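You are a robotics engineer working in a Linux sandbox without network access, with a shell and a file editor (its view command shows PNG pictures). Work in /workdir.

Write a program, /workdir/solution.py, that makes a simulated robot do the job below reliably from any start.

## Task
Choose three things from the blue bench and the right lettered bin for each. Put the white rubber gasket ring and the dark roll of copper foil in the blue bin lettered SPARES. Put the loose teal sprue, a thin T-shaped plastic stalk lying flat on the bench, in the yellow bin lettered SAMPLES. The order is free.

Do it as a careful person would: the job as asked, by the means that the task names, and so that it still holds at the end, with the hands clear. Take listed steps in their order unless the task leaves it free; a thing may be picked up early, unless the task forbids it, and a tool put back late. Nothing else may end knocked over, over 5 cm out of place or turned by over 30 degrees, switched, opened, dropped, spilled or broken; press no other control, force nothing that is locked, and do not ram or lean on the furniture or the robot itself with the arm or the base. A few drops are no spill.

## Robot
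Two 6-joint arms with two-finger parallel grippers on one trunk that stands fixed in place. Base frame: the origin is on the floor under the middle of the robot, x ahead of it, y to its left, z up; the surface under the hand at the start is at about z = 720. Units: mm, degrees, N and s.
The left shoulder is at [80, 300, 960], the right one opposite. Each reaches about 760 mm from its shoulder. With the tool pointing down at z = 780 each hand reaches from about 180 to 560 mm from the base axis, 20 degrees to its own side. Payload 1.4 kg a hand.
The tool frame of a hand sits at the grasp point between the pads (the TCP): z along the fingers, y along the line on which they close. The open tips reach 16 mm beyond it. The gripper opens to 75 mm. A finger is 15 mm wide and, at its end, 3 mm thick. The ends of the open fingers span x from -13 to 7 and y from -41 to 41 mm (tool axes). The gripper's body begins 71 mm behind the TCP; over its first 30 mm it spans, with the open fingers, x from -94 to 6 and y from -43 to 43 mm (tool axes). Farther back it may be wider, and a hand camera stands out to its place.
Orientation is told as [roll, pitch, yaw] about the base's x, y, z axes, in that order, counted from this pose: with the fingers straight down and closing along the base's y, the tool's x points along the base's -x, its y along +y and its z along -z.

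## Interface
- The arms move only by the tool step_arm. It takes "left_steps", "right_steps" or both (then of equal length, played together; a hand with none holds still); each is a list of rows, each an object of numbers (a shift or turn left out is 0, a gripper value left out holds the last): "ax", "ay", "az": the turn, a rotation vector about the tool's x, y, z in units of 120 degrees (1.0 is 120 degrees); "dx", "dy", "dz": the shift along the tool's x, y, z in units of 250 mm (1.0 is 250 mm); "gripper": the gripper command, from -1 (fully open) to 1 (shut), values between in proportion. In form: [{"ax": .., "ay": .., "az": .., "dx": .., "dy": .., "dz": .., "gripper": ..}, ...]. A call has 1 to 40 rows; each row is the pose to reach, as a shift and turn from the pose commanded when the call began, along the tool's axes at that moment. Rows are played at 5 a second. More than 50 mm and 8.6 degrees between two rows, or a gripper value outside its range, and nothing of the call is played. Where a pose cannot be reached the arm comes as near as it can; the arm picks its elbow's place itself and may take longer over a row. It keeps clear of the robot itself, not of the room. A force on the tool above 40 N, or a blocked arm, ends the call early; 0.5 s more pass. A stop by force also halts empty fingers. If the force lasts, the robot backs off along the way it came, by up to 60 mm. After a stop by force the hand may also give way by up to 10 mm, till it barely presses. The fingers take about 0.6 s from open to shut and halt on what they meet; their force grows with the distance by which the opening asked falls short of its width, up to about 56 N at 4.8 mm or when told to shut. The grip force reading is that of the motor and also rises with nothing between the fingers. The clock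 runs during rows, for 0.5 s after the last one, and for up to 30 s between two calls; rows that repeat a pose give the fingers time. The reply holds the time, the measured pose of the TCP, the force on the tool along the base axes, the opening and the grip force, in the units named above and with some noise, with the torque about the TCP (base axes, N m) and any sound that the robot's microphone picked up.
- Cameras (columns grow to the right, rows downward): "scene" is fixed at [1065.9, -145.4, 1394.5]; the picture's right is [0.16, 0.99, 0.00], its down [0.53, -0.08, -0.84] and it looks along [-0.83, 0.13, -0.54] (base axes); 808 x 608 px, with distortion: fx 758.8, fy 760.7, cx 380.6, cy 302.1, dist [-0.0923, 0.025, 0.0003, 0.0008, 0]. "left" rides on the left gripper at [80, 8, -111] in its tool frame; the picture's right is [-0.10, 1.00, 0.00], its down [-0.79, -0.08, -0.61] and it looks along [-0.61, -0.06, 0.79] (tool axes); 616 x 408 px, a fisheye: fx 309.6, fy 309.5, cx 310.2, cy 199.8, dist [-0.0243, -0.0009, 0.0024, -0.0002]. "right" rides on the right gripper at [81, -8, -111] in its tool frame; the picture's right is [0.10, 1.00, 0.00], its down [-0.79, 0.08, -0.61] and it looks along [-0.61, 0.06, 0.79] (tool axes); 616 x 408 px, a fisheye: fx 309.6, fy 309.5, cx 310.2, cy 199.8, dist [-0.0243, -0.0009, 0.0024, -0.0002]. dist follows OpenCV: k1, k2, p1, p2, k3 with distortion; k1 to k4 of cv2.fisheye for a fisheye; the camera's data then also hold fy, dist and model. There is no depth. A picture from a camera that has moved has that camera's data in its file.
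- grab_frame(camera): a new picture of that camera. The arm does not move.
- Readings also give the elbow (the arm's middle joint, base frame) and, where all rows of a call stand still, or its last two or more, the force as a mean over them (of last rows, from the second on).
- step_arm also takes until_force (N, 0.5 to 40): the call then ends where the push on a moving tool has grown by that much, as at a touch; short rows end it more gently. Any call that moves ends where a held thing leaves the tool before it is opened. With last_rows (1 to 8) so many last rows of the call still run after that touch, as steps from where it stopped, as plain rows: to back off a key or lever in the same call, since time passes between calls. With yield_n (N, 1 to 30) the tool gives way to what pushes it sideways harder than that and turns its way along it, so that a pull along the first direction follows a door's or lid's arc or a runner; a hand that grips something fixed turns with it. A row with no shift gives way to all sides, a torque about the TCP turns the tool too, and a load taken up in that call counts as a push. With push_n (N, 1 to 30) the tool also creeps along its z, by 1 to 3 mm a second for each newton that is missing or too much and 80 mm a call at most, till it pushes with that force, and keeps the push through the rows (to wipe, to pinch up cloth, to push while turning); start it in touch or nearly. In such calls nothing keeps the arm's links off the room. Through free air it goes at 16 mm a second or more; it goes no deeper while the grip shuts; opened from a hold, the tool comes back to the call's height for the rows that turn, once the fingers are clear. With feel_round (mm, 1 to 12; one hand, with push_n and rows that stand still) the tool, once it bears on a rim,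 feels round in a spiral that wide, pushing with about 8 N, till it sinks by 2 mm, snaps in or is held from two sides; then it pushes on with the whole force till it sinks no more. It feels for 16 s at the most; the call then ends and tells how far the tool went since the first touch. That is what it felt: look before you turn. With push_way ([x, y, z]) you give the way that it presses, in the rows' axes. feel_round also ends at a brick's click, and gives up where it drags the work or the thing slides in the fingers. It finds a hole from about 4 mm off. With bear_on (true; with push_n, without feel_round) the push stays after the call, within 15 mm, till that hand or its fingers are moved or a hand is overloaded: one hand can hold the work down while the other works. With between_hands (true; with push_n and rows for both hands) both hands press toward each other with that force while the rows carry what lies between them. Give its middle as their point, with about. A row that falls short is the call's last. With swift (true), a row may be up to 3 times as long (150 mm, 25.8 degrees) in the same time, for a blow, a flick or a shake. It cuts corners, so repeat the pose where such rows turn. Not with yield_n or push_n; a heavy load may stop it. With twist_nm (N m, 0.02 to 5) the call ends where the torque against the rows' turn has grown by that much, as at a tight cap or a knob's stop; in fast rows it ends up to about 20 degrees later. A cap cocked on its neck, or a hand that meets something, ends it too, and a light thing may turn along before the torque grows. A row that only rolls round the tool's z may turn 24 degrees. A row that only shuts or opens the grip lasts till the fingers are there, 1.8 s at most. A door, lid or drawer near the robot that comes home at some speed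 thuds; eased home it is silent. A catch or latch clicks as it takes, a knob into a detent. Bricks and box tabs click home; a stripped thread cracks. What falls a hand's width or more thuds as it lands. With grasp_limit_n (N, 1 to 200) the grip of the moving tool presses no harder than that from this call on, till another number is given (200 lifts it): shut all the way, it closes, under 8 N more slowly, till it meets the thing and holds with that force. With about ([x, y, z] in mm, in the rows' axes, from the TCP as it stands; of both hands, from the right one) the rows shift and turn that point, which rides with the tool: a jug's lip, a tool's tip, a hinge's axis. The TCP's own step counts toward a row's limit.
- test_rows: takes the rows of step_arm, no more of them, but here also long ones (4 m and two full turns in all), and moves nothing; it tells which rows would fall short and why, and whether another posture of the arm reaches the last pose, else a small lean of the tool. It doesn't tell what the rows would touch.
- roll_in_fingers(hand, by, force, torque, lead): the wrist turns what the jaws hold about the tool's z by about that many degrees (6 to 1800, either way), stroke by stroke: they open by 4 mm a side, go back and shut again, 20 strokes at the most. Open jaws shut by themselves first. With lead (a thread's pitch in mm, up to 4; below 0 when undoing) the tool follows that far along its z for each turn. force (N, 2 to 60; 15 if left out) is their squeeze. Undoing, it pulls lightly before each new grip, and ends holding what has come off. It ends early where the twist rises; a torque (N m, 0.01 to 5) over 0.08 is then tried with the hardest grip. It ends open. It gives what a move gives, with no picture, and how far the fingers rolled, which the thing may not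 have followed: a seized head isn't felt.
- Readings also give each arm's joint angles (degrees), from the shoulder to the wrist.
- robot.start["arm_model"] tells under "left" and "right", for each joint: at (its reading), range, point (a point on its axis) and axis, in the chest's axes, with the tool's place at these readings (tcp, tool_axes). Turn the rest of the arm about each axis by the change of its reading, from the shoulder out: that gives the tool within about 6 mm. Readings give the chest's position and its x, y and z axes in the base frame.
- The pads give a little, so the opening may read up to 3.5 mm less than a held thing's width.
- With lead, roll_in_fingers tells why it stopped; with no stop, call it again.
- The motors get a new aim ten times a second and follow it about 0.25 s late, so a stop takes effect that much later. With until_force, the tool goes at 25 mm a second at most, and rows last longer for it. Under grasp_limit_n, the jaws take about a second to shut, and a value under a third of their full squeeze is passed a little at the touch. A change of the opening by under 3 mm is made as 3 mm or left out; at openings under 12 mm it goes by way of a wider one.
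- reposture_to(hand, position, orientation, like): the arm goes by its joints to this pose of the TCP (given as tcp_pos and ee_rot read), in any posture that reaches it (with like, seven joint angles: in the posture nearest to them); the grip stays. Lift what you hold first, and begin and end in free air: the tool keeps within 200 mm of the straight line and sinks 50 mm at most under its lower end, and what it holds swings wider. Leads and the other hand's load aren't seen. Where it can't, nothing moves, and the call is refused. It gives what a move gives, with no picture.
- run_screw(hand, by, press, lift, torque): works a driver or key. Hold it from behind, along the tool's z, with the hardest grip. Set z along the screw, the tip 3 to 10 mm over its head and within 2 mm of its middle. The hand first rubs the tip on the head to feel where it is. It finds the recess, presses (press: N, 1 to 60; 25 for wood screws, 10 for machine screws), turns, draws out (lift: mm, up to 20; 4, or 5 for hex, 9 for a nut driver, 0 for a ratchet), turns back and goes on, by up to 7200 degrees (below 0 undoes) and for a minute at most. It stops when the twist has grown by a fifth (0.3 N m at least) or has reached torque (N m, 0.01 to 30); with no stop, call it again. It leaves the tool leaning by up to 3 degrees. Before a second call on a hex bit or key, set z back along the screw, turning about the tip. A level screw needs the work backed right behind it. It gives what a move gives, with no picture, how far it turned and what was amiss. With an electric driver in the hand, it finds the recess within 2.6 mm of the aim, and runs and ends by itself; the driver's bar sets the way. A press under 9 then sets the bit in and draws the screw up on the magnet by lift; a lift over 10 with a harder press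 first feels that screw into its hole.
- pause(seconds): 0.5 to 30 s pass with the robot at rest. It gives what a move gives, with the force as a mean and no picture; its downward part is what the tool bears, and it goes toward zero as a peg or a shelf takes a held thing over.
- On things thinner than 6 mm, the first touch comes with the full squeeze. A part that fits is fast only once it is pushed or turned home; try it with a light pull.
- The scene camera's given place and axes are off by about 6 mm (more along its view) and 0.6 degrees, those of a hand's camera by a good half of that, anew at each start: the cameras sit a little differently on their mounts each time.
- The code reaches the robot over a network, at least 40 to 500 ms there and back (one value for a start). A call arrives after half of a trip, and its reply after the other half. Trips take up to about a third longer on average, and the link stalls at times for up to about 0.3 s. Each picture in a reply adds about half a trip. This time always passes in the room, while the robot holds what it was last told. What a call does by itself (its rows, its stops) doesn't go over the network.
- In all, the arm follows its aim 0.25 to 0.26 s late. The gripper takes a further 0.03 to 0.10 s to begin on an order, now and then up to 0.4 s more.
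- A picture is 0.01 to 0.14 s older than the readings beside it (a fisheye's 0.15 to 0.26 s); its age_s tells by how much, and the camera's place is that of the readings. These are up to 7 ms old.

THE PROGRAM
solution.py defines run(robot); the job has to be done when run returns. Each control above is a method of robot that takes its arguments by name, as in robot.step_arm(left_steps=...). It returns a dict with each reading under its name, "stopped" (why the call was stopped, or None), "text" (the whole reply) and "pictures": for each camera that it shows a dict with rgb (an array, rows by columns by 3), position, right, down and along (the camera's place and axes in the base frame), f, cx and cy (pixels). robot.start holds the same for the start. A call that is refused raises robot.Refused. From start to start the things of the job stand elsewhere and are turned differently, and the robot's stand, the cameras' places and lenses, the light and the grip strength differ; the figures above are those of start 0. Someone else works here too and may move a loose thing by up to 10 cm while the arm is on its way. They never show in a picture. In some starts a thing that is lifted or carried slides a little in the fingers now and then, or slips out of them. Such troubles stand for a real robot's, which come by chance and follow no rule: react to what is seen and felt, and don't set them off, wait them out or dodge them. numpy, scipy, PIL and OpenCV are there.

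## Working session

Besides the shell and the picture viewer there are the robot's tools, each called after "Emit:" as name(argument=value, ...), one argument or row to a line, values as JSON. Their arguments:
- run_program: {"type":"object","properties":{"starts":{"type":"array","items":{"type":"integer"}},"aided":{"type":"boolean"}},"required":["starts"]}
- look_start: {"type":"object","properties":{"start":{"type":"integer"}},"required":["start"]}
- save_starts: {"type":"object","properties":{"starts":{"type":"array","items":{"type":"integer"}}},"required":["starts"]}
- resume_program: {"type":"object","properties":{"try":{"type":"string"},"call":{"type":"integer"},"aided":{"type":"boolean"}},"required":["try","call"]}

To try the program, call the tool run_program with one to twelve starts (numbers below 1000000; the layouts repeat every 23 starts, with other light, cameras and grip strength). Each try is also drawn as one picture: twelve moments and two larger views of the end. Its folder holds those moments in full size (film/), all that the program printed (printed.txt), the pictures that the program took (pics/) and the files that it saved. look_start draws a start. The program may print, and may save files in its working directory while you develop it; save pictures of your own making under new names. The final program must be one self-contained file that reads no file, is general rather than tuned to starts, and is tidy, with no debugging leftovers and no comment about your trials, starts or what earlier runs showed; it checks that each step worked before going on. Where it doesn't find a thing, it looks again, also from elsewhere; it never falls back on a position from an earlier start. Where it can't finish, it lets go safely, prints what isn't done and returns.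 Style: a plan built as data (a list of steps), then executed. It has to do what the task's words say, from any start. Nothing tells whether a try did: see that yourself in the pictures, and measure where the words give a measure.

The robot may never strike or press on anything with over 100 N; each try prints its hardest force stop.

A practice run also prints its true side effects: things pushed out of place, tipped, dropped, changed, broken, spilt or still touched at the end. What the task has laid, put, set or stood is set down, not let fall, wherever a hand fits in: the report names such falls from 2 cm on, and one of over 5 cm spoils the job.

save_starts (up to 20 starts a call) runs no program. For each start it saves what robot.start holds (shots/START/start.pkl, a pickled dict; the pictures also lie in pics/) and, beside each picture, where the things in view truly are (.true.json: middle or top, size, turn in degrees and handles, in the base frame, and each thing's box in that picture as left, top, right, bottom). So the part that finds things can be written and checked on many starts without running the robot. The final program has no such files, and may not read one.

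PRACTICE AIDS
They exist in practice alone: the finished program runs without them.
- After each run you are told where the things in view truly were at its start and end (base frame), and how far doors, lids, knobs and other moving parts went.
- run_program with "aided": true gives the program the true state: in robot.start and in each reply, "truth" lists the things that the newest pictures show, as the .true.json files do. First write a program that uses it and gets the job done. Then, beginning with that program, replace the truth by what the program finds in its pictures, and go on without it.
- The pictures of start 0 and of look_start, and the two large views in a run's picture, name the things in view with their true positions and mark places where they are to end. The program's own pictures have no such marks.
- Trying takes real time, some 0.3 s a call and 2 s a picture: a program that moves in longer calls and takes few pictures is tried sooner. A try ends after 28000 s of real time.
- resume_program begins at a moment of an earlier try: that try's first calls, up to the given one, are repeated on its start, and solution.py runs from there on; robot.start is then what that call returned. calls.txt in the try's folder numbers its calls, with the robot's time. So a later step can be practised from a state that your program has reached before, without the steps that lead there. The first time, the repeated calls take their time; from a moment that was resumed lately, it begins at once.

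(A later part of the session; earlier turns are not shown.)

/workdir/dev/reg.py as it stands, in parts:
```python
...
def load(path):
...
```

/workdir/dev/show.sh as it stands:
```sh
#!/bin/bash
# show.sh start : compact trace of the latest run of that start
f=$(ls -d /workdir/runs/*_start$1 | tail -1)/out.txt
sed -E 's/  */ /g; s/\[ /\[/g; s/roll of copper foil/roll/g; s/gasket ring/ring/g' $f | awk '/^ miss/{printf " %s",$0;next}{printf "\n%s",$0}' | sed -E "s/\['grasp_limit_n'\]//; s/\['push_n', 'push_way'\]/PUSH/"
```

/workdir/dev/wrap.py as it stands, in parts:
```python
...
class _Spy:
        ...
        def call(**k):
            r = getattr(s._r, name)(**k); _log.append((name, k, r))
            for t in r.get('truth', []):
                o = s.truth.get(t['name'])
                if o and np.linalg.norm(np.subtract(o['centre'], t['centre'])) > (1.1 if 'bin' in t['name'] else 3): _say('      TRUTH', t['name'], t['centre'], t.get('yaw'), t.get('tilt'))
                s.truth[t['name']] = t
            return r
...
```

```bash
cd /workdir && dev/show.sh 201 | cut -c1-210
```

```text
 2 1.6 l n 3 at[395.8 300.2 917.7] lag[0.9 -0.2 5.3 -0. -1. 0. ] F[0.6, 0.2, -1.5] w75.1 g0.0   miss [-0.9 0.2 4.7 0. 1. -0. ]
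 3 3.2 r n 3 at[395.8 -300.7 916.3] lag[0.7 0. 5.9 -0. -0.8 0. ] F[0.5, -1.4, -1.3] w75.1 g0.0   miss [-0.7 0. 4.1 0. 0.8 -0. ]
 4 5.4 l n 6 at[313.3 342.8 1010. ] lag[-2.2 1.5 -0. 0. -0.1 0.4] F[1.6, -0.6, 0.2] w0.0 g44.6 0 
 4 5.4 r n 6 at[314.4 -344.9 1008.8] lag[-3.3 0.6 1.2 -0. -0.1 -0.2] F[3.2, -0.1, 1.5] w0.0 g41.0 0 
 7 8.7 l n 6 at[268.5 154.1 1006.6] lag[0.4 -0.4 3.4 -0. -0.2 0.2] F[2.9, -1.2, 1.3] w0.0 g45.0 0 
 7 8.7 r n 6 at[268.1 -155.1 1011.7] lag[0.8 1.4 -1.7 -0.2 -0.3 -0.1] F[-1.1, -0.4, -1.1] w0.0 g41.2 0 
 10 13.1 l n12 at[240.7 479.7 1009.6] lag[-0.4 0.6 0.4 -0.2 -0.1 -0.1] F[-2.1, -1.9, -1.4] w0.0 g44.5 0 
 10 13.1 r n12 at[269.3 -445.4 1009.4] lag[-0.4 -0.9 0.6 0.3 -0.2 0. ] F[-0.1, -0.5, 0.8] w0.0 g41.3 0 
 13 view left ok surprise at tcp [-13.2 -10.2 -1.1 0.2 -1. 2.2]
 13 view right ok surprise at tcp [-4.8 -4.1 -3.9 -1.5 -2.8 3.1]
 13 view left ok surprise at tcp [-17.9 -3. 0.3 0.5 0.1 1.5]
 13 view right ok surprise at tcp [-1.8 -10.6 -5. -2.6 -0.5 3.3]
 13 view left ok surprise at tcp [-15.5 -6.3 -1.7 0.4 -0.6 1.8]
 13 view right ok surprise at tcp [-1.9 -7.9 -4. -2.6 -1.3 3.4]
 search SAMPLES bin 7 0.76/1.00 [466.3 -334.8 720. -32.5]
 search SPARES bin 7 0.62/1.00 [533. 196.4 720. 35. ]
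 search roll 7 0.59/1.00 [506.3 7.7 720. 0. ]
 search ring 7 0.92/1.00 [404.2 362.4 720. 0. ]
 search sprue 7 0.91/1.00 [391.3 -67.5 720. 0.4]
 PLAN ring left cost 29 lean -10 tilt 0 from [396.9 390.5 737.1] to [479. 169.5 741.1] seat [495.4 145.6 724. 35. ]
 14 46.9 r n 6 at[299.8 -388.2 1009.1] lag[-0.2 1. 1. 0.3 0. 0.1] F[-2.9, 0.4, -2.4] w0.0 g41.0 
 15 49.7 l n 9 at[396.1 390.7 900.2] lag[0.8 -0.2 -3.1 -0.1 0.2 -0.5] F[-5.5, -1.2, -0.6] w25.9 g0.1 26.0 
 16 view left ok surprise at tcp [0.3 0.7 -0.3 0. -0.1 0.3]
 refine SAMPLES bin ['l', 's'] 0.82/1.00 [464.2 -334.4 720. -31.4] shift [-2.1 0.4 0. 1.1]
 refine SPARES bin ['l', 's'] 0.66/1.00 [534. 196.9 720. 34.6] shift [1. 0.5 0. -0.5]
 refine roll ['l', 's'] 0.74/1.00 [508.8 7.6 720. 0. ] shift [2.5 -0.2 0. 0. ]
 refine ring ['l'] 1.00/1.00 [404.8 361.8 720. 0. ] shift [0.6 -0.6 0. 0. ]
 18 54.5 l n 4 at[400. 391.2 859.9] lag[-2.4 -1.4 -4.7 -0.3 0.7 -0.5] F[-0.4, -0.2, 1.1] w25.9 g0.1   miss [2.5 1.4 2.7 0.3 -0.7 0.5]
 19 56.4 l n 4 at[397.2 389.8 816.4] lag[-2.1 -1.3 -4. -0.2 0.6 -0.6] F[-0.2, 0.7, 1.2] w25.9 g0.0   miss [-0.3 -0. -0.7 -0. 0.1 0. ]
 20 58.2 l n 4 at[397.8 390.3 777.7] lag[-2.3 -1.8 -4.5 -0.2 0.4 -0.5] F[-0.2, 0.5, 1.0] w25.9 g0.1   miss [0.3 0.5 0.5 -0. 0.1 -0.1]
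 21 view left ok surprise at tcp [0.2 -0.5 0.2 -0.1 -0.1 0.1]
 refine ring ['l'] 1.00/0.81 [405. 361.7 720. 0. ] shift [0.2 -0.1 0. 0. ]
 22 61.3 l n 4 at[397.7 390.3 742.2] lag[-2.3 -2.3 -4.5 -0.1 0.3 -0.5] F[0.3, 0.6, 2.6] w25.9 g0.0   miss [-0.1 0.5 0. -0.1 0.2 -0. ]
 23 63.9 l n 8 at[397.9 390. 734.5] lag[0. 0. 0. 0. 0. 0.] F[-3.1, -0.4, 5.5] w25.9 g0.5 PUSH 
 24 view left ok surprise at tcp [0.1 -0.6 0.3 -0.1 -0. 0. ]
 refine ring ['l'] 1.00/0.72 [405.5 361.8 720. 0. ] shift [0.5 0.1 0. 0. ]
 TRUTH ring [406.0, 368.0, 723.0] None None
 25 69.2 l n 8 at[398.9 389.8 734.6] lag[-1. -0.3 0.1 -0.1 0.2 0.2] F[-0.7, 0.0, 5.3] w5.2 g7.3 0  
 26 71.0 l n 3 at[399.5 390.3 734.8] lag[-1.6 -0.8 -0.1 -0.3 0.3 0.2] F[1.0, 0.4, 5.0] w25.9 g0.1 26  
 27 75.2 l n 8 at[400. 390.6 734.7] lag[-2.1 -1.1 0.1 -0.2 0.6 0.3] F[3.2, 1.4, 5.2] w5.2 g5.9 0  
 28 77.0 l n 3 at[399.6 391.1 734.7] lag[-1.7 -1.6 0. -0.5 0.3 0.4] F[-1.8, 0.4, 4.4] w26.3 g0.1 26  
 29 81.0 l n 8 at[400. 390.2 734.8] lag[-2.1 -0.7 0. -0.2 0.5 0.4] F[-0.6, -0.2, 5.0] w3.7 g15.6 0  
 30 82.8 l n 3 at[399.9 391.2 734.8] lag[-2. -1.7 -0.1 -0.5 0.4 0.4] F[0.2, 0.4, 5.3] w25.5 g0.0 26  
 31 86.6 l n 8 at[400.4 390.4 734.7] lag[-2.5 -0.9 0.1 -0.2 0.6 0.3] F[-0.7, -0.5, 5.5] w4.1 g14.2 0  
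 32 88.4 l n 3 at[400.8 390.4 734.7] lag[-2.9 -0.9 0.1 -0.4 0.6 0.3] F[-0.5, 0.0, 4.7] w25.9 g0.0 26  
 33 92.4 l n 8 at[400.9 390.5 734.8] lag[-3. -1. 0. -0.4 0.7 0.3] F[1.1, 0.9, 4.9] w3.0 g24.1 0  
 34 94.2 l n 3 at[399. 397.4 735. ] lag[-1. -7.8 -0.3 -1.8 0.4 0.4] F[0.0, 2.5, 4.8] w25.9 g0.1 26  
 35 97.8 l n 8 at[400.4 390.8 734.7] lag[-2.5 -1.3 0.1 -0.4 0.6 0.3] F[-0.6, 0.4, 4.8] w2.2 g32.5 0  
 36 99.6 l n 3 at[398.7 398.6 735.1] lag[-0.7 -9. -0.4 -2. 0.1 0.5] F[-0.4, 2.9, 5.9] w26.3 g0.1 26  
 37 103.4 l n 8 at[399.9 391.4 734.8] lag[-2. -1.9 0. -0.4 0.5 0.4] F[-1.0, 1.0, 5.5] w3.7 g14.8 0  
 TRUTH ring [402.0, 370.0, 862.0] None None
 38 107.7 l n16 at[395.6 389.4 884.6] lag[3. 0.1 17.9 0.1 -1.5 0.4] F[2.4, 0.6, -1.7] w3.7 g14.4   miss [-2.2 -0.4 -12.5 -0.1 0.5 -0.4]
 TRUTH ring [402.0, 370.0, 889.0] None None
 39 109.1 l n 2 at[396. 389.3 912.1] lag[2.5 0.2 18.4 0.1 -1.6 0.5] F[0.1, -0.3, -1.7] w3.7 g13.8   miss [0.5 -0.1 -0.5 -0. 0.1 -0.1]
 TRUTH ring [489.0, 155.0, 870.0] None None
 40 112.6 l n12 at[475.3 171.1 891.1] lag[3.6 -1.6 7.7 -0.4 -0.1 0.6] F[-5.9, 1.0, -1.2] w3.7 g14.4 
 41 view left ok surprise at tcp [-0.6 1.6 0.6 0.2 0.2 0.1]
 refine SAMPLES bin ['l', 's'] 0.82/1.00 [464.2 -334.4 720. -31.3] shift [-2.1 0.4 0. 1.1]
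 refine SPARES bin ['l', 's'] 0.75/0.77 [532.8 193.7 720. 34.7] shift [-0.3 -2.7 0. -0.3]
 TRUTH ring [486.0, 150.0, 825.0] None None
 43 116.7 l n 5 at[473. 166.5 847.4] lag[3.5 0.7 6.8 0.2 -0.1 0.6] F[0.6, 1.0, -0.1] w3.7 g14.6   miss [-5.9 -3. -11.3 -0.3 0.4 -1. ]
 TRUTH ring [493.0, 149.0, 800.0] None None
 44 118.4 l n 3 at[479.3 166.9 821.4] lag[3.2 3.2 4.2 0.4 0.3 0.9] F[-1.9, 0.8, 0.8] w3.7 g14.9   miss [0.3 -2.5 2.6 -0.2 -0.4 -0.4]
 TRUTH ring [494.0, 150.0, 757.0] None None
 45 120.2 l n 4 at[480.7 168.8 778.9] lag[1.5 3.8 4. 0.5 0.5 1.1] F[-0.2, -1.4, 2.3] w3.7 g14.8   miss [1.7 -0.6 0.2 -0.1 -0.2 -0.1]
 TRUTH ring [491.0, 150.0, 729.0] None None
 46 122.1 l n 4 at[477.3 169.5 744.1] lag[3.2 3.8 6.6 0.3 0.2 1.1] F[5.2, -1.0, -1.1] w3.7 g14.2   miss [-1.7 -0. -2.6 0.2 0.2 -0. ]
 47 124.8 l n 8 at[478.3 169.6 738.9] lag[0. 0. 0. 0. 0. 0.] F[-3.7, 0.9, 4.4] w3.7 g14.4 PUSH 
 48 127.0 l n 3 at[477.4 169.1 740.2] lag[0.9 0.5 -1.4 -0.1 -0.3 0.1] F[-5.4, -0.2, 0.7] w25.9 g0.1 26.0  
 49 129.3 l n 6 at[474.9 171.1 774.3] lag[6.6 -1.4 22.8 -0.3 -2.1 -0.2] F[1.7, -0.6, -2.3] w25.9 g0.1   miss [-4.1 1.6 -4.4 0.4 0.5 0.7]
 50 view left ok surprise at tcp [0.5 -0.4 -0.3 -0.1 -0.1 -0. ]
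 refine ring ['l'] 0.78/0.78 [493.8 148.2 724. 35. ] shift [-1.6 2.6 0. 0. ]
 51 133.8 l n12 at[485.4 169. 899.7] lag[0.3 -1. 21.9 -0.7 -1.9 -0.7] F[0.4, -0.5, -0.2] w25.9 g0.1   miss [6.5 -0.5 0.9 0.3 -0.2 0.5]
 PLAN roll left cost 21 lean 24 tilt 0 from [504.9 10.1 780.8] to [561.8 207.6 784.8] seat [563.4 205.4 724. -55. ]
 52 140.1 l n18 at[507.4 14.4 926. ] lag[-2.5 -4.3 14.8 -0.5 -1.2 -1.1] F[-4.5, 2.6, -1.7] w74.7 g0.0 75.0 
 53 view left ok surprise at tcp [1. 2.4 -1.2 0.5 -0.1 0.2]
 refine SAMPLES bin ['l', 's'] 0.82/1.00 [464.3 -334.6 720. -31.7] shift [-2. 0.2 0. 0.8]
 refine SPARES bin ['l', 's'] 0.80/0.83 [533.8 194.7 720. 34.4] shift [0.7 -1.6 0. -0.6]
 refine roll ['l'] 0.92/1.00 [507.4 10.6 720. 0. ] shift [1.1 2.8 0. 0. ]
 55 144.2 l n 4 at[510.2 18.2 893.7] lag[-0.9 -1.4 13.6 -0.5 -0.9 -0.5] F[0.7, -0.2, 0.6] w74.7 g0.1   miss [4.2 5.3 -7.1 0.8 1.1 1.6]
 56 146.1 l n 4 at[505.9 16.1 854.4] lag[-0.8 -4.6 20. -0.8 -1.6 -1.1] F[6.3, -2.4, -0.7] w74.7 g0.2   miss [-0.1 3.2 -6.4 0.4 0.7 0.6]
 57 view left ok surprise at tcp [0.1 0.5 -0.3 0.1 -0. 0. ]
 refine roll ['l'] 0.89/0.96 [505.7 12.6 720. 0. ] shift [-1.7 2. 0. 0. ]
 TRUTH roll [494.0, -60.0, 762.0] -59.0 0
 58 149.9 l n 4 at[505.7 13.1 828.6] lag[-2.1 -2.7 12.2 -0.3 -0.9 -1.1] F[2.3, -1.4, 0.5] w74.7 g0.1 ['until_force']   miss [1.3 -1.8 7.8 -0.5 -0.7 -0. ]
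 TRUTH roll [491.0, -74.0, 762.0] -59.0 0
 59 152.9 l n 5 at[504.9 13.2 786.9] lag[-2.7 -1.1 6.1 0.1 -0.3 -1.1] F[-0.7, 0.0, 1.2] w74.7 g0.1 ['until_force']   miss [0.5 -1.7 6.1 -0.4 -0.5 -0. ]
 60 view left ok surprise at tcp [0.1 -0.4 0. 0. -0. 0. ]
 refine roll ['l'] 0.37/0.23 [502.2 8. 720. 0. ] shift [-3.5 -4.6 0. 0. ]
 search roll 1 0.45/0.48 [426.8 -83.6 720. 0. ]
roll: moved: roll
 61 156.3 l n 3 at[504.7 13. 786.8] lag[-2.5 -1.1 6.3 0.1 -0.3 -1.1] F[0.1, 0.8, 2.0] w74.7 g0.2 75.0  
 62 159.6 l n11 at[506.4 13.5 893.2] lag[-1.3 -1.5 23.4 -0.6 -1.5 -0.7] F[2.8, -1.2, -0.4] w74.7 g0.1   miss [1.7 0.5 -1.5 -0. -0.4 -0. ]
 63 161.4 r n 3 at[300.7 -387. 1010. ] lag[-1.1 -0.1 0.1 0.1 -0. -0.1] F[0.6, -1.1, -0.4] w30.0 g0.0 30  
 PLAN roll left cost 17 lean 24 tilt 0 from [424.5 -82.2 780.8] to [561.8 207.6 784.8] seat [563.4 205.4 724. -55. ]
 64 166.6 l n 6 at[427.3 -82.7 931.2] lag[-2.9 0.5 9.6 0.2 -0.6 0.1] F[-4.8, 5.3, -2.1] w74.7 g0.0 75.0 
 65 view left ok surprise at tcp [0.4 1.1 -0.7 0.2 -0. 0.1]
 refine SAMPLES bin ['l', 's'] 0.82/1.00 [465.4 -334. 720. -31.9] shift [-1. 0.7 0. 0.6]
 refine SPARES bin ['l', 's'] 0.74/1.00 [533.9 195.3 720. 34.3] shift [0.9 -1.1 0. -0.7]
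 refine roll ['l'] 0.00/0.90 [426.8 -83.5 720. 0. ] shift [-0. 0.1 0. 0. ]
 search roll 1 0.88/1.00 [490.1 -72.9 720. 0. ]
roll: moved: roll
 67 170.6 l n 3 at[427.7 -81.7 930.5] lag[-2.9 0.6 9.6 0.2 -0.6 0.1] F[-3.9, 5.1, -1.2] w74.7 g0.1 75.0  
 68 172.7 r n 3 at[300.7 -387.1 1010. ] lag[-1.1 -0. 0.1 0.1 -0. -0. ] F[-0.6, -0.6, -0.3] w75.1 g0.0 75.0  
 PLAN roll left cost 18 lean 30 tilt 0 from [488.3 -71.1 780.5] to [559.4 193.6 784.5] seat [560.9 191.5 724. -55. ]
 69 176.5 l n 6 at[489.7 -69.5 927.4] lag[-1.5 -1.6 13.1 -0.5 -1.1 -1.1] F[-1.3, 1.0, -0.4] w74.7 g0.1 75.0 
 70 view left ok surprise at tcp [-1.1 -0.5 -0.2 0. 0.1 -0.2]
 refine SAMPLES bin ['l', 's'] 0.85/1.00 [464.8 -334.4 720. -31.6] shift [-1.5 0.4 0. 0.8]
 refine SPARES bin ['l', 's'] 0.76/1.00 [534. 195.5 720. 35. ] shift [1. -0.9 0. -0. ]
 refine roll ['l'] 0.86/0.79 [490.5 -70.8 720. 0. ] shift [0.4 2.1 0. 0. ]
 72 180.3 l n 4 at[487.3 -68.9 893.5] lag[-1.3 -1.1 13.1 -0.3 -1. -0.7] F[1.8, -1.0, 0.8] w74.7 g0.1   miss [-1.4 0. -7. 0.4 0.7 -0.3]
 73 182.1 l n 4 at[489. -70.7 863. ] lag[-1.6 0.7 10.5 -0.2 -0.8 -0.6] F[4.7, -4.8, 1.6] w74.7 g0.1   miss [0.3 -1.8 2.5 -0.1 -0.2 -0.2]
 74 view left ok surprise at tcp [-0.5 0.1 -0.3 0.1 0.1 -0. ]
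 refine roll ['l'] 0.87/1.00 [489.7 -69.8 720. 0. ] shift [-0.9 1. 0. 0. ]
 75 186.0 l n 4 at[488.2 -68.3 825.4] lag[-1.9 0.9 5.6 0.4 -0.3 -0.5] F[-1.6, -0.5, 2.2] w74.7 g0.0 ['until_force']   miss [0.4 -0.3 4.9 -0.5 -0.5 -0.1]
 76 189.0 l n 5 at[487.6 -67.8 779.9] lag[-1.7 0.7 6.2 0.4 -0.2 -0.4] F[0.2, -0.9, 1.6] w74.7 g0.0 ['until_force']   miss [-0.2 0.2 -0.6 -0.1 -0.1 -0.1]
 77 view left ok surprise at tcp [-0.3 0. 0.6 0.1 -0. -0.1]
 refine roll ['l'] 0.43/0.81 [485. -67. 720. 0.] shift [-4.7 2.8 0. 0. ]
 search roll 1 0.43/0.77 [485.6 -64.8 720. 0. ]
 78 193.9 l n 8 at[485.9 -66.5 778. ] lag[-0.2 -0.6 8.6 0.1 -0.6 -0.5] F[-3.2, 2.6, 2.1] w59.2 g40.6 0  
 TRUTH roll [489.0, -72.0, 907.0] -59.0 1
 TRUTH plastic sprue [385.0, -67.0, 723.0] -89.0 90
 79 198.5 l n17 at[484.1 -64.2 923.3] lag[0. 0. 0. 0. 0. 0.] F[2.9, -2.3, -3.4] w59.2 g40.6   miss [-3.7 3.8 -17.2 2. 2.3 -0.2]
 TRUTH roll [489.0, -71.0, 939.0] -59.0 1
 80 200.2 l n 2 at[484.3 -62.8 955.7] lag[-0.1 -1.5 -4.4 0. 0.1 -0.2] F[11.2, -8.4, 0.7] w59.2 g40.0   miss [0.2 1.5 4.4 -0.1 -0.1 0.2]
 TRUTH roll [563.0, 182.0, 930.0] -68.0 1
 81 203.8 l n12 at[559.8 192.4 944.8] lag[-0.4 1.2 -0.3 1. 0.2 -0.6] F[8.1, -0.8, -1.1] w59.2 g40.2 
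 82 view left ok surprise at tcp [-1. -0.8 -0.7 0.1 0.2 -0.2]
 refine SAMPLES bin ['l', 's'] 0.83/1.00 [464.2 -334.6 720. -31.5] shift [-2.1 0.2 0. 1. ]
 refine SPARES bin ['l', 's'] 0.53/0.82 [532. 195.2 720. 33.7] shift [-1. -1.1 0. -1.3]
 TRUTH roll [563.0, 182.0, 903.0] -69.0 2
 84 207.5 l n 4 at[559. 191.7 916.9] lag[-1.2 2.6 -6.2 1.5 0.3 -0.6] F[4.1, 0.0, -1.0] w59.2 g39.9   miss [-0.5 -1.9 12.4 -1.1 -0.5 0.1]
 TRUTH roll [566.0, 184.0, 861.0] -66.0 2
 85 209.6 l n 5 at[561.6 191.4 875.1] lag[-3.3 4.8 -16.8 2. 1.2 -0.4] F[-0.2, 0.0, -0.4] w58.8 g38.8   miss [2.2 -2.2 10.6 -0.5 -1. -0.2]
 TRUTH roll [567.0, 185.0, 810.0] -66.0 1
 86 211.8 l n 5 at[562.1 191.9 824.2] lag[-6. 6.5 -16.6 2.1 1.3 -0.3] F[-1.1, 0.1, -0.4] w58.8 g38.7   miss [2.7 -1.7 -0.3 -0.1 -0.1 -0.1]
 TRUTH roll [566.0, 185.0, 779.0] -66.0 1
 87 213.7 l n 4 at[561.3 191.7 793.7] lag[-7.9 8.3 -17.8 2.3 1.5 -0.3] F[0.2, 0.6, -0.8] w58.8 g39.0   miss [1.9 -1.9 1.2 -0.2 -0.2 -0. ]
 TRUTH roll [567.0, 185.0, 767.0] -66.0 2
 88 216.4 l n 8 at[562.4 191.8 780.9] lag[0. 0. 0. 0. 0. 0.] F[1.6, -0.3, 3.3] w58.8 g38.2 PUSH 
 89 219.0 l n 8 at[562.6 191.9 780.8] lag[0. 0. 0. 0. 0. 0.] F[1.2, 0.7, 3.7] w58.8 g38.3 PUSH 
 90 221.3 l n 3 at[562.3 192.5 781.2] lag[0.3 -0.6 -0.4 -0. -0.1 -0. ] F[0.0, 0.0, 0.5] w75.1 g0.1 75.0  
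 91 224.0 l n 8 at[558.4 192.1 841.6] lag[0.8 0.1 18.6 0.1 0.1 0. ] F[0.7, 0.0, -2.5] w75.1 g0.1   miss [-1.1 -1.5 -22.9 -0.1 0. -0.2]
 92 view left UNMATCHED surprise at tcp [0. 0. 0. 0. 0. 0.]
 refine roll ['l'] 0.63/1.00 [565.9 187.5 724. -55. ] shift [4.9 -3.9 0. 0. ]
 93 227.7 l n 9 at[561.2 192.8 952.1] lag[-0.8 0.9 11. 0.2 0.7 0.2] F[-0.8, -0.7, -2.3] w75.1 g0.0   miss [1.8 -0.8 7.6 -0.1 -0.6 -0.2]
 PLAN sprue right cost 8 lean 10 tilt 0 from [401.1 -67.4 736.5] to [466.1 -334.7 740.5] seat [457.9 -329.4 724. -32.5]
 94 233.3 l n12 at[303.3 386.4 996.5] lag[-3.9 0.8 13.6 0.4 1.3 0.7] F[3.0, 0.6, 0.8] w75.1 g0.1 
 95 236.7 r n12 at[397.9 -66.1 898. ] lag[3.2 -1.3 -1.6 -0.1 -0. -0.1] F[1.4, 0.1, 0.2] w26.3 g0.0 26.0 
 96 view right ok surprise at tcp [0.1 -3.1 0.5 -0.4 0.2 -0.2]
 refine SAMPLES bin ['r', 's'] 0.82/1.00 [465.1 -334.3 720. -31.6] shift [-1.2 0.4 0. 0.9]
 refine SPARES bin ['r', 's'] 0.73/1.00 [535.2 193.7 720. 34.1] shift [2.2 -2.7 0. -0.9]
 refine roll ['r', 's'] 0.56/1.00 [565.4 182.1 724. -55. ] shift [-0.4 -5.4 0. 0. ]
 refine sprue ['r'] 1.00/0.85 [387. -66.6 720. 1.6] shift [-4.4 0.9 0. 1.2]
 98 240.5 r n 4 at[398.8 -65.8 859.8] lag[-2. -0.5 -5.3 -0.2 0.4 0.5] F[-1.7, -0.3, 1.1] w26.3 g0.1   miss [2.1 0.6 3.3 0.3 -0.4 -0.5]
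 99 242.3 r n 4 at[396.3 -67.2 816.9] lag[-1.5 0.3 -5.7 -0.3 0.7 0.4] F[-0.6, -0.6, 1.1] w26.3 g0.1   miss [-0.5 -0.8 0.5 0.1 -0.3 0. ]
100 244.2 r n 4 at[397.2 -65.9 776.5] lag[-2. -0.2 -5.8 -0.3 0.5 0.1] F[0.4, 0.6, 1.7] w26.3 g0.1   miss [0.5 0.5 0. -0.1 0.2 0.3]
101 view right ok surprise at tcp [1.3 -1.8 0.8 -0.2 -0.2 -0.1]
 refine sprue ['r'] 0.97/0.85 [387.2 -66.4 720. 0.7] shift [0.3 0.2 0. -0.9]
102 247.2 r n 4 at[396.2 -67. 740.7] lag[-1.2 0.5 -5.1 -0.1 0.3 -0. ] F[-1.8, -1.4, 0.8] w26.3 g0.0   miss [-0.9 -0.7 -0.7 -0.2 0.2 0.2]
103 249.8 r n 8 at[397. -66.3 734.1] lag[0. 0. 0. 0. 0. 0.] F[-1.8, -1.7, 5.3] w26.3 g0.0 PUSH 
104 view right ok surprise at tcp [0.7 -0.8 0.3 -0.1 -0.1 0. ]
 refine sprue ['r'] 0.98/0.85 [388. -66.8 720. 0.6] shift [0.7 -0.4 0. -0.1]
105 254.7 r n 8 at[398.5 -67.1 734.3] lag[-0.9 0.2 0.1 0.2 0.2 -0.2] F[2.9, 1.0, 5.4] w5.5 g24.0 0  
 TRUTH plastic sprue [380.0, -69.0, 874.0] -89.0 89
106 258.9 r n16 at[394.1 -67.7 883.3] lag[3.7 1.3 19. 0.9 -1.5 -0.3] F[0.6, 1.0, -2.1] w5.5 g24.2   miss [-3. -1.5 -13.1 -0.9 0.7 0.3]
 TRUTH plastic sprue [380.0, -68.0, 903.0] -89.0 89
107 260.4 r n 2 at[394.9 -67.4 912.3] lag[2.8 1. 18. 0.8 -1.4 -0.2] F[-0.7, -0.5, -2.5] w5.5 g23.7   miss [0.9 0.4 1. 0.1 -0.1 -0.1]
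 TRUTH plastic sprue [448.0, -329.0, 877.0] -122.0 89
108 263.8 r n12 at[463.6 -333.7 886. ] lag[2.4 -1. 12.3 0.5 -1. -0. ] F[3.8, -1.1, 0.6] w5.5 g23.8 
109 view right ok surprise at tcp [-1.8 1.3 -0. 0.3 0.3 0.1]
 refine SAMPLES bin ['r', 's'] 0.73/0.78 [466.6 -332.8 720. -32.6] shift [0.3 2. 0. -0.1]
 refine SPARES bin ['r', 's'] 0.76/1.00 [534.1 195.8 720. 35.1] shift [1.1 -0.6 0. 0.1]
 TRUTH plastic sprue [450.0, -329.0, 840.0] -122.0 90
111 267.7 r n 5 at[464.5 -333.5 848.5] lag[0.5 -0.8 4.8 0.3 0.2 -0.2] F[0.2, 0.1, 2.2] w5.5 g24.0   miss [-1.7 1.2 -9.9 -0.5 0.1 0.1]
 TRUTH plastic sprue [453.0, -330.0, 811.0] -122.0 90
112 269.3 r n 3 at[466.1 -334.9 819.4] lag[0.4 -0.6 3.9 0.7 0.1 -0.3] F[-0.1, 0.1, 1.2] w5.5 g23.7   miss [0. -0.2 1. -0.4 0. 0. ]
 TRUTH plastic sprue [452.0, -330.0, 768.0] -123.0 89
113 271.2 r n 4 at[466. -335.1 777.2] lag[0.5 -0.2 5. 0.6 -0.1 -0.1] F[1.6, 0.1, 1.9] w5.5 g24.2   miss [-0.1 -0.5 -1.1 0.1 0.2 -0.1]
 TRUTH plastic sprue [454.0, -331.0, 737.0] -123.0 89
114 273.0 r n 4 at[467.3 -336.3 746.6] lag[-0.6 1.6 4.7 0.6 -0.4 0. ] F[-0.5, 0.3, 1.6] w5.5 g24.0   miss [1.1 -1.7 0.2 0. 0.3 -0.2]
 TRUTH plastic sprue [454.0, -331.0, 728.0] -123.0 90
115 275.7 r n 8 at[468.1 -335.7 736.8] lag[0. 0. 0. 0. 0. 0.] F[0.2, 1.4, 5.1] w5.5 g24.3 PUSH 
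 TRUTH sample bin [463.0, -339.0, 782.0] -123.0 0
116 277.5 r n 3 at[471.8 -332.9 737.4] lag[-3.7 -2.7 -0.6 -1.2 1. -0.1] F[0.3, 0.4, 5.4] w25.5 g0.1 26.0  
117 279.7 r n 6 at[461.2 -332.1 778.5] lag[7.7 -1.6 17.7 -0.6 -1.4 -0.2] F[0.0, 0.3, -2.3] w25.5 g0.0   miss [-5. 2.6 0.1 1.3 -0. 0. ]
118 view right UNMATCHED surprise at tcp [0. 0. 0. 0. 0. 0.]
 refine sprue ['r'] 0.82/0.88 [459.7 -332.9 724. -32. ] shift [1.8 -3.5 0. 0.5]
119 284.1 r n12 at[468.7 -334.5 896.7] lag[5.1 -1.8 19.3 -0.9 -1.5 0. ] F[-1.3, -0.1, -2.2] w25.5 g0.0   miss [2.6 0.1 -1.6 0.3 0.1 -0.2]
120 286.3 r n 6 at[300.1 -388.6 997.7] lag[-0.6 1.4 12.2 0.1 -0.6 -0. ] F[2.1, 0.1, 1.6] w25.5 g0.1 
121 289.9 l n12 at[547.5 193.6 927.6] lag[0.8 -0.6 2.4 0.2 0.9 0.1] F[-7.5, 1.8, -1.7] w0.0 g41.2 0 
122 view left ok surprise at tcp [-1.7 0.3 1.1 -0. 0.2 0.1]
 refine ring ['l', 's'] 0.90/0.28 [490.6 148.8 724. 35. ] shift [-3.2 0.6 0. 0. ]
 search ring 2 0.91/0.28 [490.6 148.8 724. 0. ]
124 295.1 l n 6 at[549.6 192.8 926.6] lag[-1.5 0.2 3.4 0.3 1.5 0. ] F[-0.5, 0.5, 1.3] w0.0 g41.3 0 
125 view left ok surprise at tcp [-0.3 -0.1 0.4 -0. 0. -0. ]
 refine roll ['l', 's'] 0.78/1.00 [564.2 183.8 724. -55. ] shift [-1.7 -3.8 0. 0. ]
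127 300.1 l n12 at[304.3 386.3 998.2] lag[-4.8 0.9 11.9 -0.1 1.4 0. ] F[3.4, 0.3, 1.1] w0.0 g41.4 
128 303.6 r n12 at[490.7 -338.5 921. ] lag[5.3 1.1 8.9 -0.3 -0.4 0.1] F[-5.0, 0.0, -1.4] w0.0 g45.3 0 
129 view right ok surprise at tcp [-1.3 -0.5 -0.4 0. 0.2 -0.1]
 refine sprue ['r', 's'] 0.77/1.00 [456.6 -330.1 724. -32.3] shift [-3.1 2.8 0. -0.3]
131 309.1 l n 6 at[303. 386.2 998.2] lag[-3.5 1. 11.9 0. 1.3 0. ] F[2.1, 0.2, 1.6] w75.1 g0.1 75.0 
131 309.1 r n12 at[301.5 -387.2 999.6] lag[-2. 0.1 10.4 -0.2 -0.1 -0.2] F[3.3, -0.6, 2.2] w74.7 g0.1 75.0 
cpu 96.606444548
```

```bash
cd /workdir && cat dev/lib.py && ls runs | tail -5 && cat > dev/t30.py <<'E'
import pickle,glob,re,collections
c=collections.Counter()
for f in glob.glob('/workdir/runs/*/log.pkl'):
    try: L=pickle.load(open(f,'rb'))
    except Exception as e: continue
    for it in L:
        r=it[-1] if isinstance(it,(tuple,list)) else it
        if not isinstance(r,dict): continue
        for line in r.get('text','').split('\n'):
            c[re.sub(r'-?\d+(\.\d+)?','#',line)[:220]]+=1
for k,v in c.most_common(60): print(v,k)
E
timeout 300 python3 dev/t30.py
```

```text
import sys,time,pickle,glob
sys.path.insert(0,'/workdir/dev')
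for f in sorted(glob.glob('/workdir/src/p[0-9]*.py')): exec(compile(open(f).read(),f,'exec'))
cv2.setNumThreads(0);np.set_printoptions(precision=1,suppress=True,linewidth=200)
def loadset(s):
    L=pickle.load(open(f'/workdir/runs/004_start{s}/log.pkl','rb'));T={};V=[]
    for w,r,rd in L:
        for t in r.get('truth',[]): T[t['name']]=t
        if w=='grab':
            for n,p in r['pictures'].items(): V.append(View(n,p,rd));V[-1].reading=rd
    return V,T
def sheet(ims,out,cols,scale=1):
    ims=[cv2.resize(i,None,fx=scale,fy=scale,interpolation=cv2.INTER_AREA if scale<1 else cv2.INTER_CUBIC) for i in ims]
    h=max(i.shape[0] for i in ims);w=max(i.shape[1] for i in ims)
    S=np.zeros((h*((len(ims)+cols-1)//cols),w*cols,3),np.uint8)
    for k,i in enumerate(ims): S[k//cols*h:k//cols*h+i.shape[0],k%cols*w:k%cols*w+i.shape[1]]=i
    cv2.imwrite(out,S[...,::-1])
def masked(v):
    im=v.rgb.copy();c,_=cv2.findContours(v.free,cv2.RETR_LIST,cv2.CHAIN_APPROX_NONE);cv2.drawContours(im,c,-1,(255,0,255),1);return im
004_start109
004_start110
004_start111
005_start200
006_start201
441 time_s: #
441 left_tcp_pos: [#, #, #]
441 left_ee_rot: [#, #, #]
441 left_ft_force: [#, #, #]
441 left_wrist_torque: [#, #, #]
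441 left_gripper_width: #
441 left_grip_force: #
441 left_joint angles: [#, #, #, #, #, #, #]
441 left_elbow: [#, #, #]
441 right_tcp_pos: [#, #, #]
441 right_ee_rot: [#, #, #]
441 right_ft_force: [#, #, #]
441 right_wrist_torque: [#, #, #]
441 right_gripper_width: #
441 right_grip_force: #
441 right_joint angles: [#, #, #, #, #, #, #]
441 right_elbow: [#, #, #]
441 chest position: [#, #, #]
441 chest axes: [[#, #, #], [#, #, #], [#, #, #]]
347 left joints allow a turn about the tool's z of: [#, #]
239 
203 right joints allow a turn about the tool's z of: [#, #]
170 taken
89 left_mean force: [#, #, #]
89 right_mean force: [#, #, #]
2 right hand out of reach, approached as far as the arm can: row # (row #: joint # at its end (# is at the shoulder); short by # mm and # degrees)
1 left hand out of reach, approached as far as the arm can: row # (row #: joint # at its end (# is at the shoulder); short by # mm and # degrees)
```

```bash
cd /workdir && cat > dev/pic.py <<'E'
# pic.py start call [call...] : sheet of the pictures taken at those calls in the latest run of that start
import pickle,glob,sys,numpy as np,cv2
d=sorted(glob.glob(f'/workdir/runs/*_start{sys.argv[1]}'))[-1]
L=pickle.load(open(d+'/log.pkl','rb'))
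ims=[]
for n in sys.argv[2:]:
    for cam,p in L[int(n)-1][2]['pictures'].items():
        im=cv2.resize(np.ascontiguousarray(p['rgb'][...,::-1]),(616,408),interpolation=cv2.INTER_AREA)
        cv2.putText(im,f'{n} {cam}',(5,18),0,.6,(0,255,255),2); ims.append(im)
k=2 if len(ims)<=4 else 3
while len(ims)%k: ims.append(0*ims[0])
cv2.imwrite('/workdir/view/a.png',np.vstack([np.hstack(ims[i:i+k]) for i in range(0,len(ims),k)]))
E
python3 dev/pic.py 201 57 60 74 77
```

```text
(no output)
```

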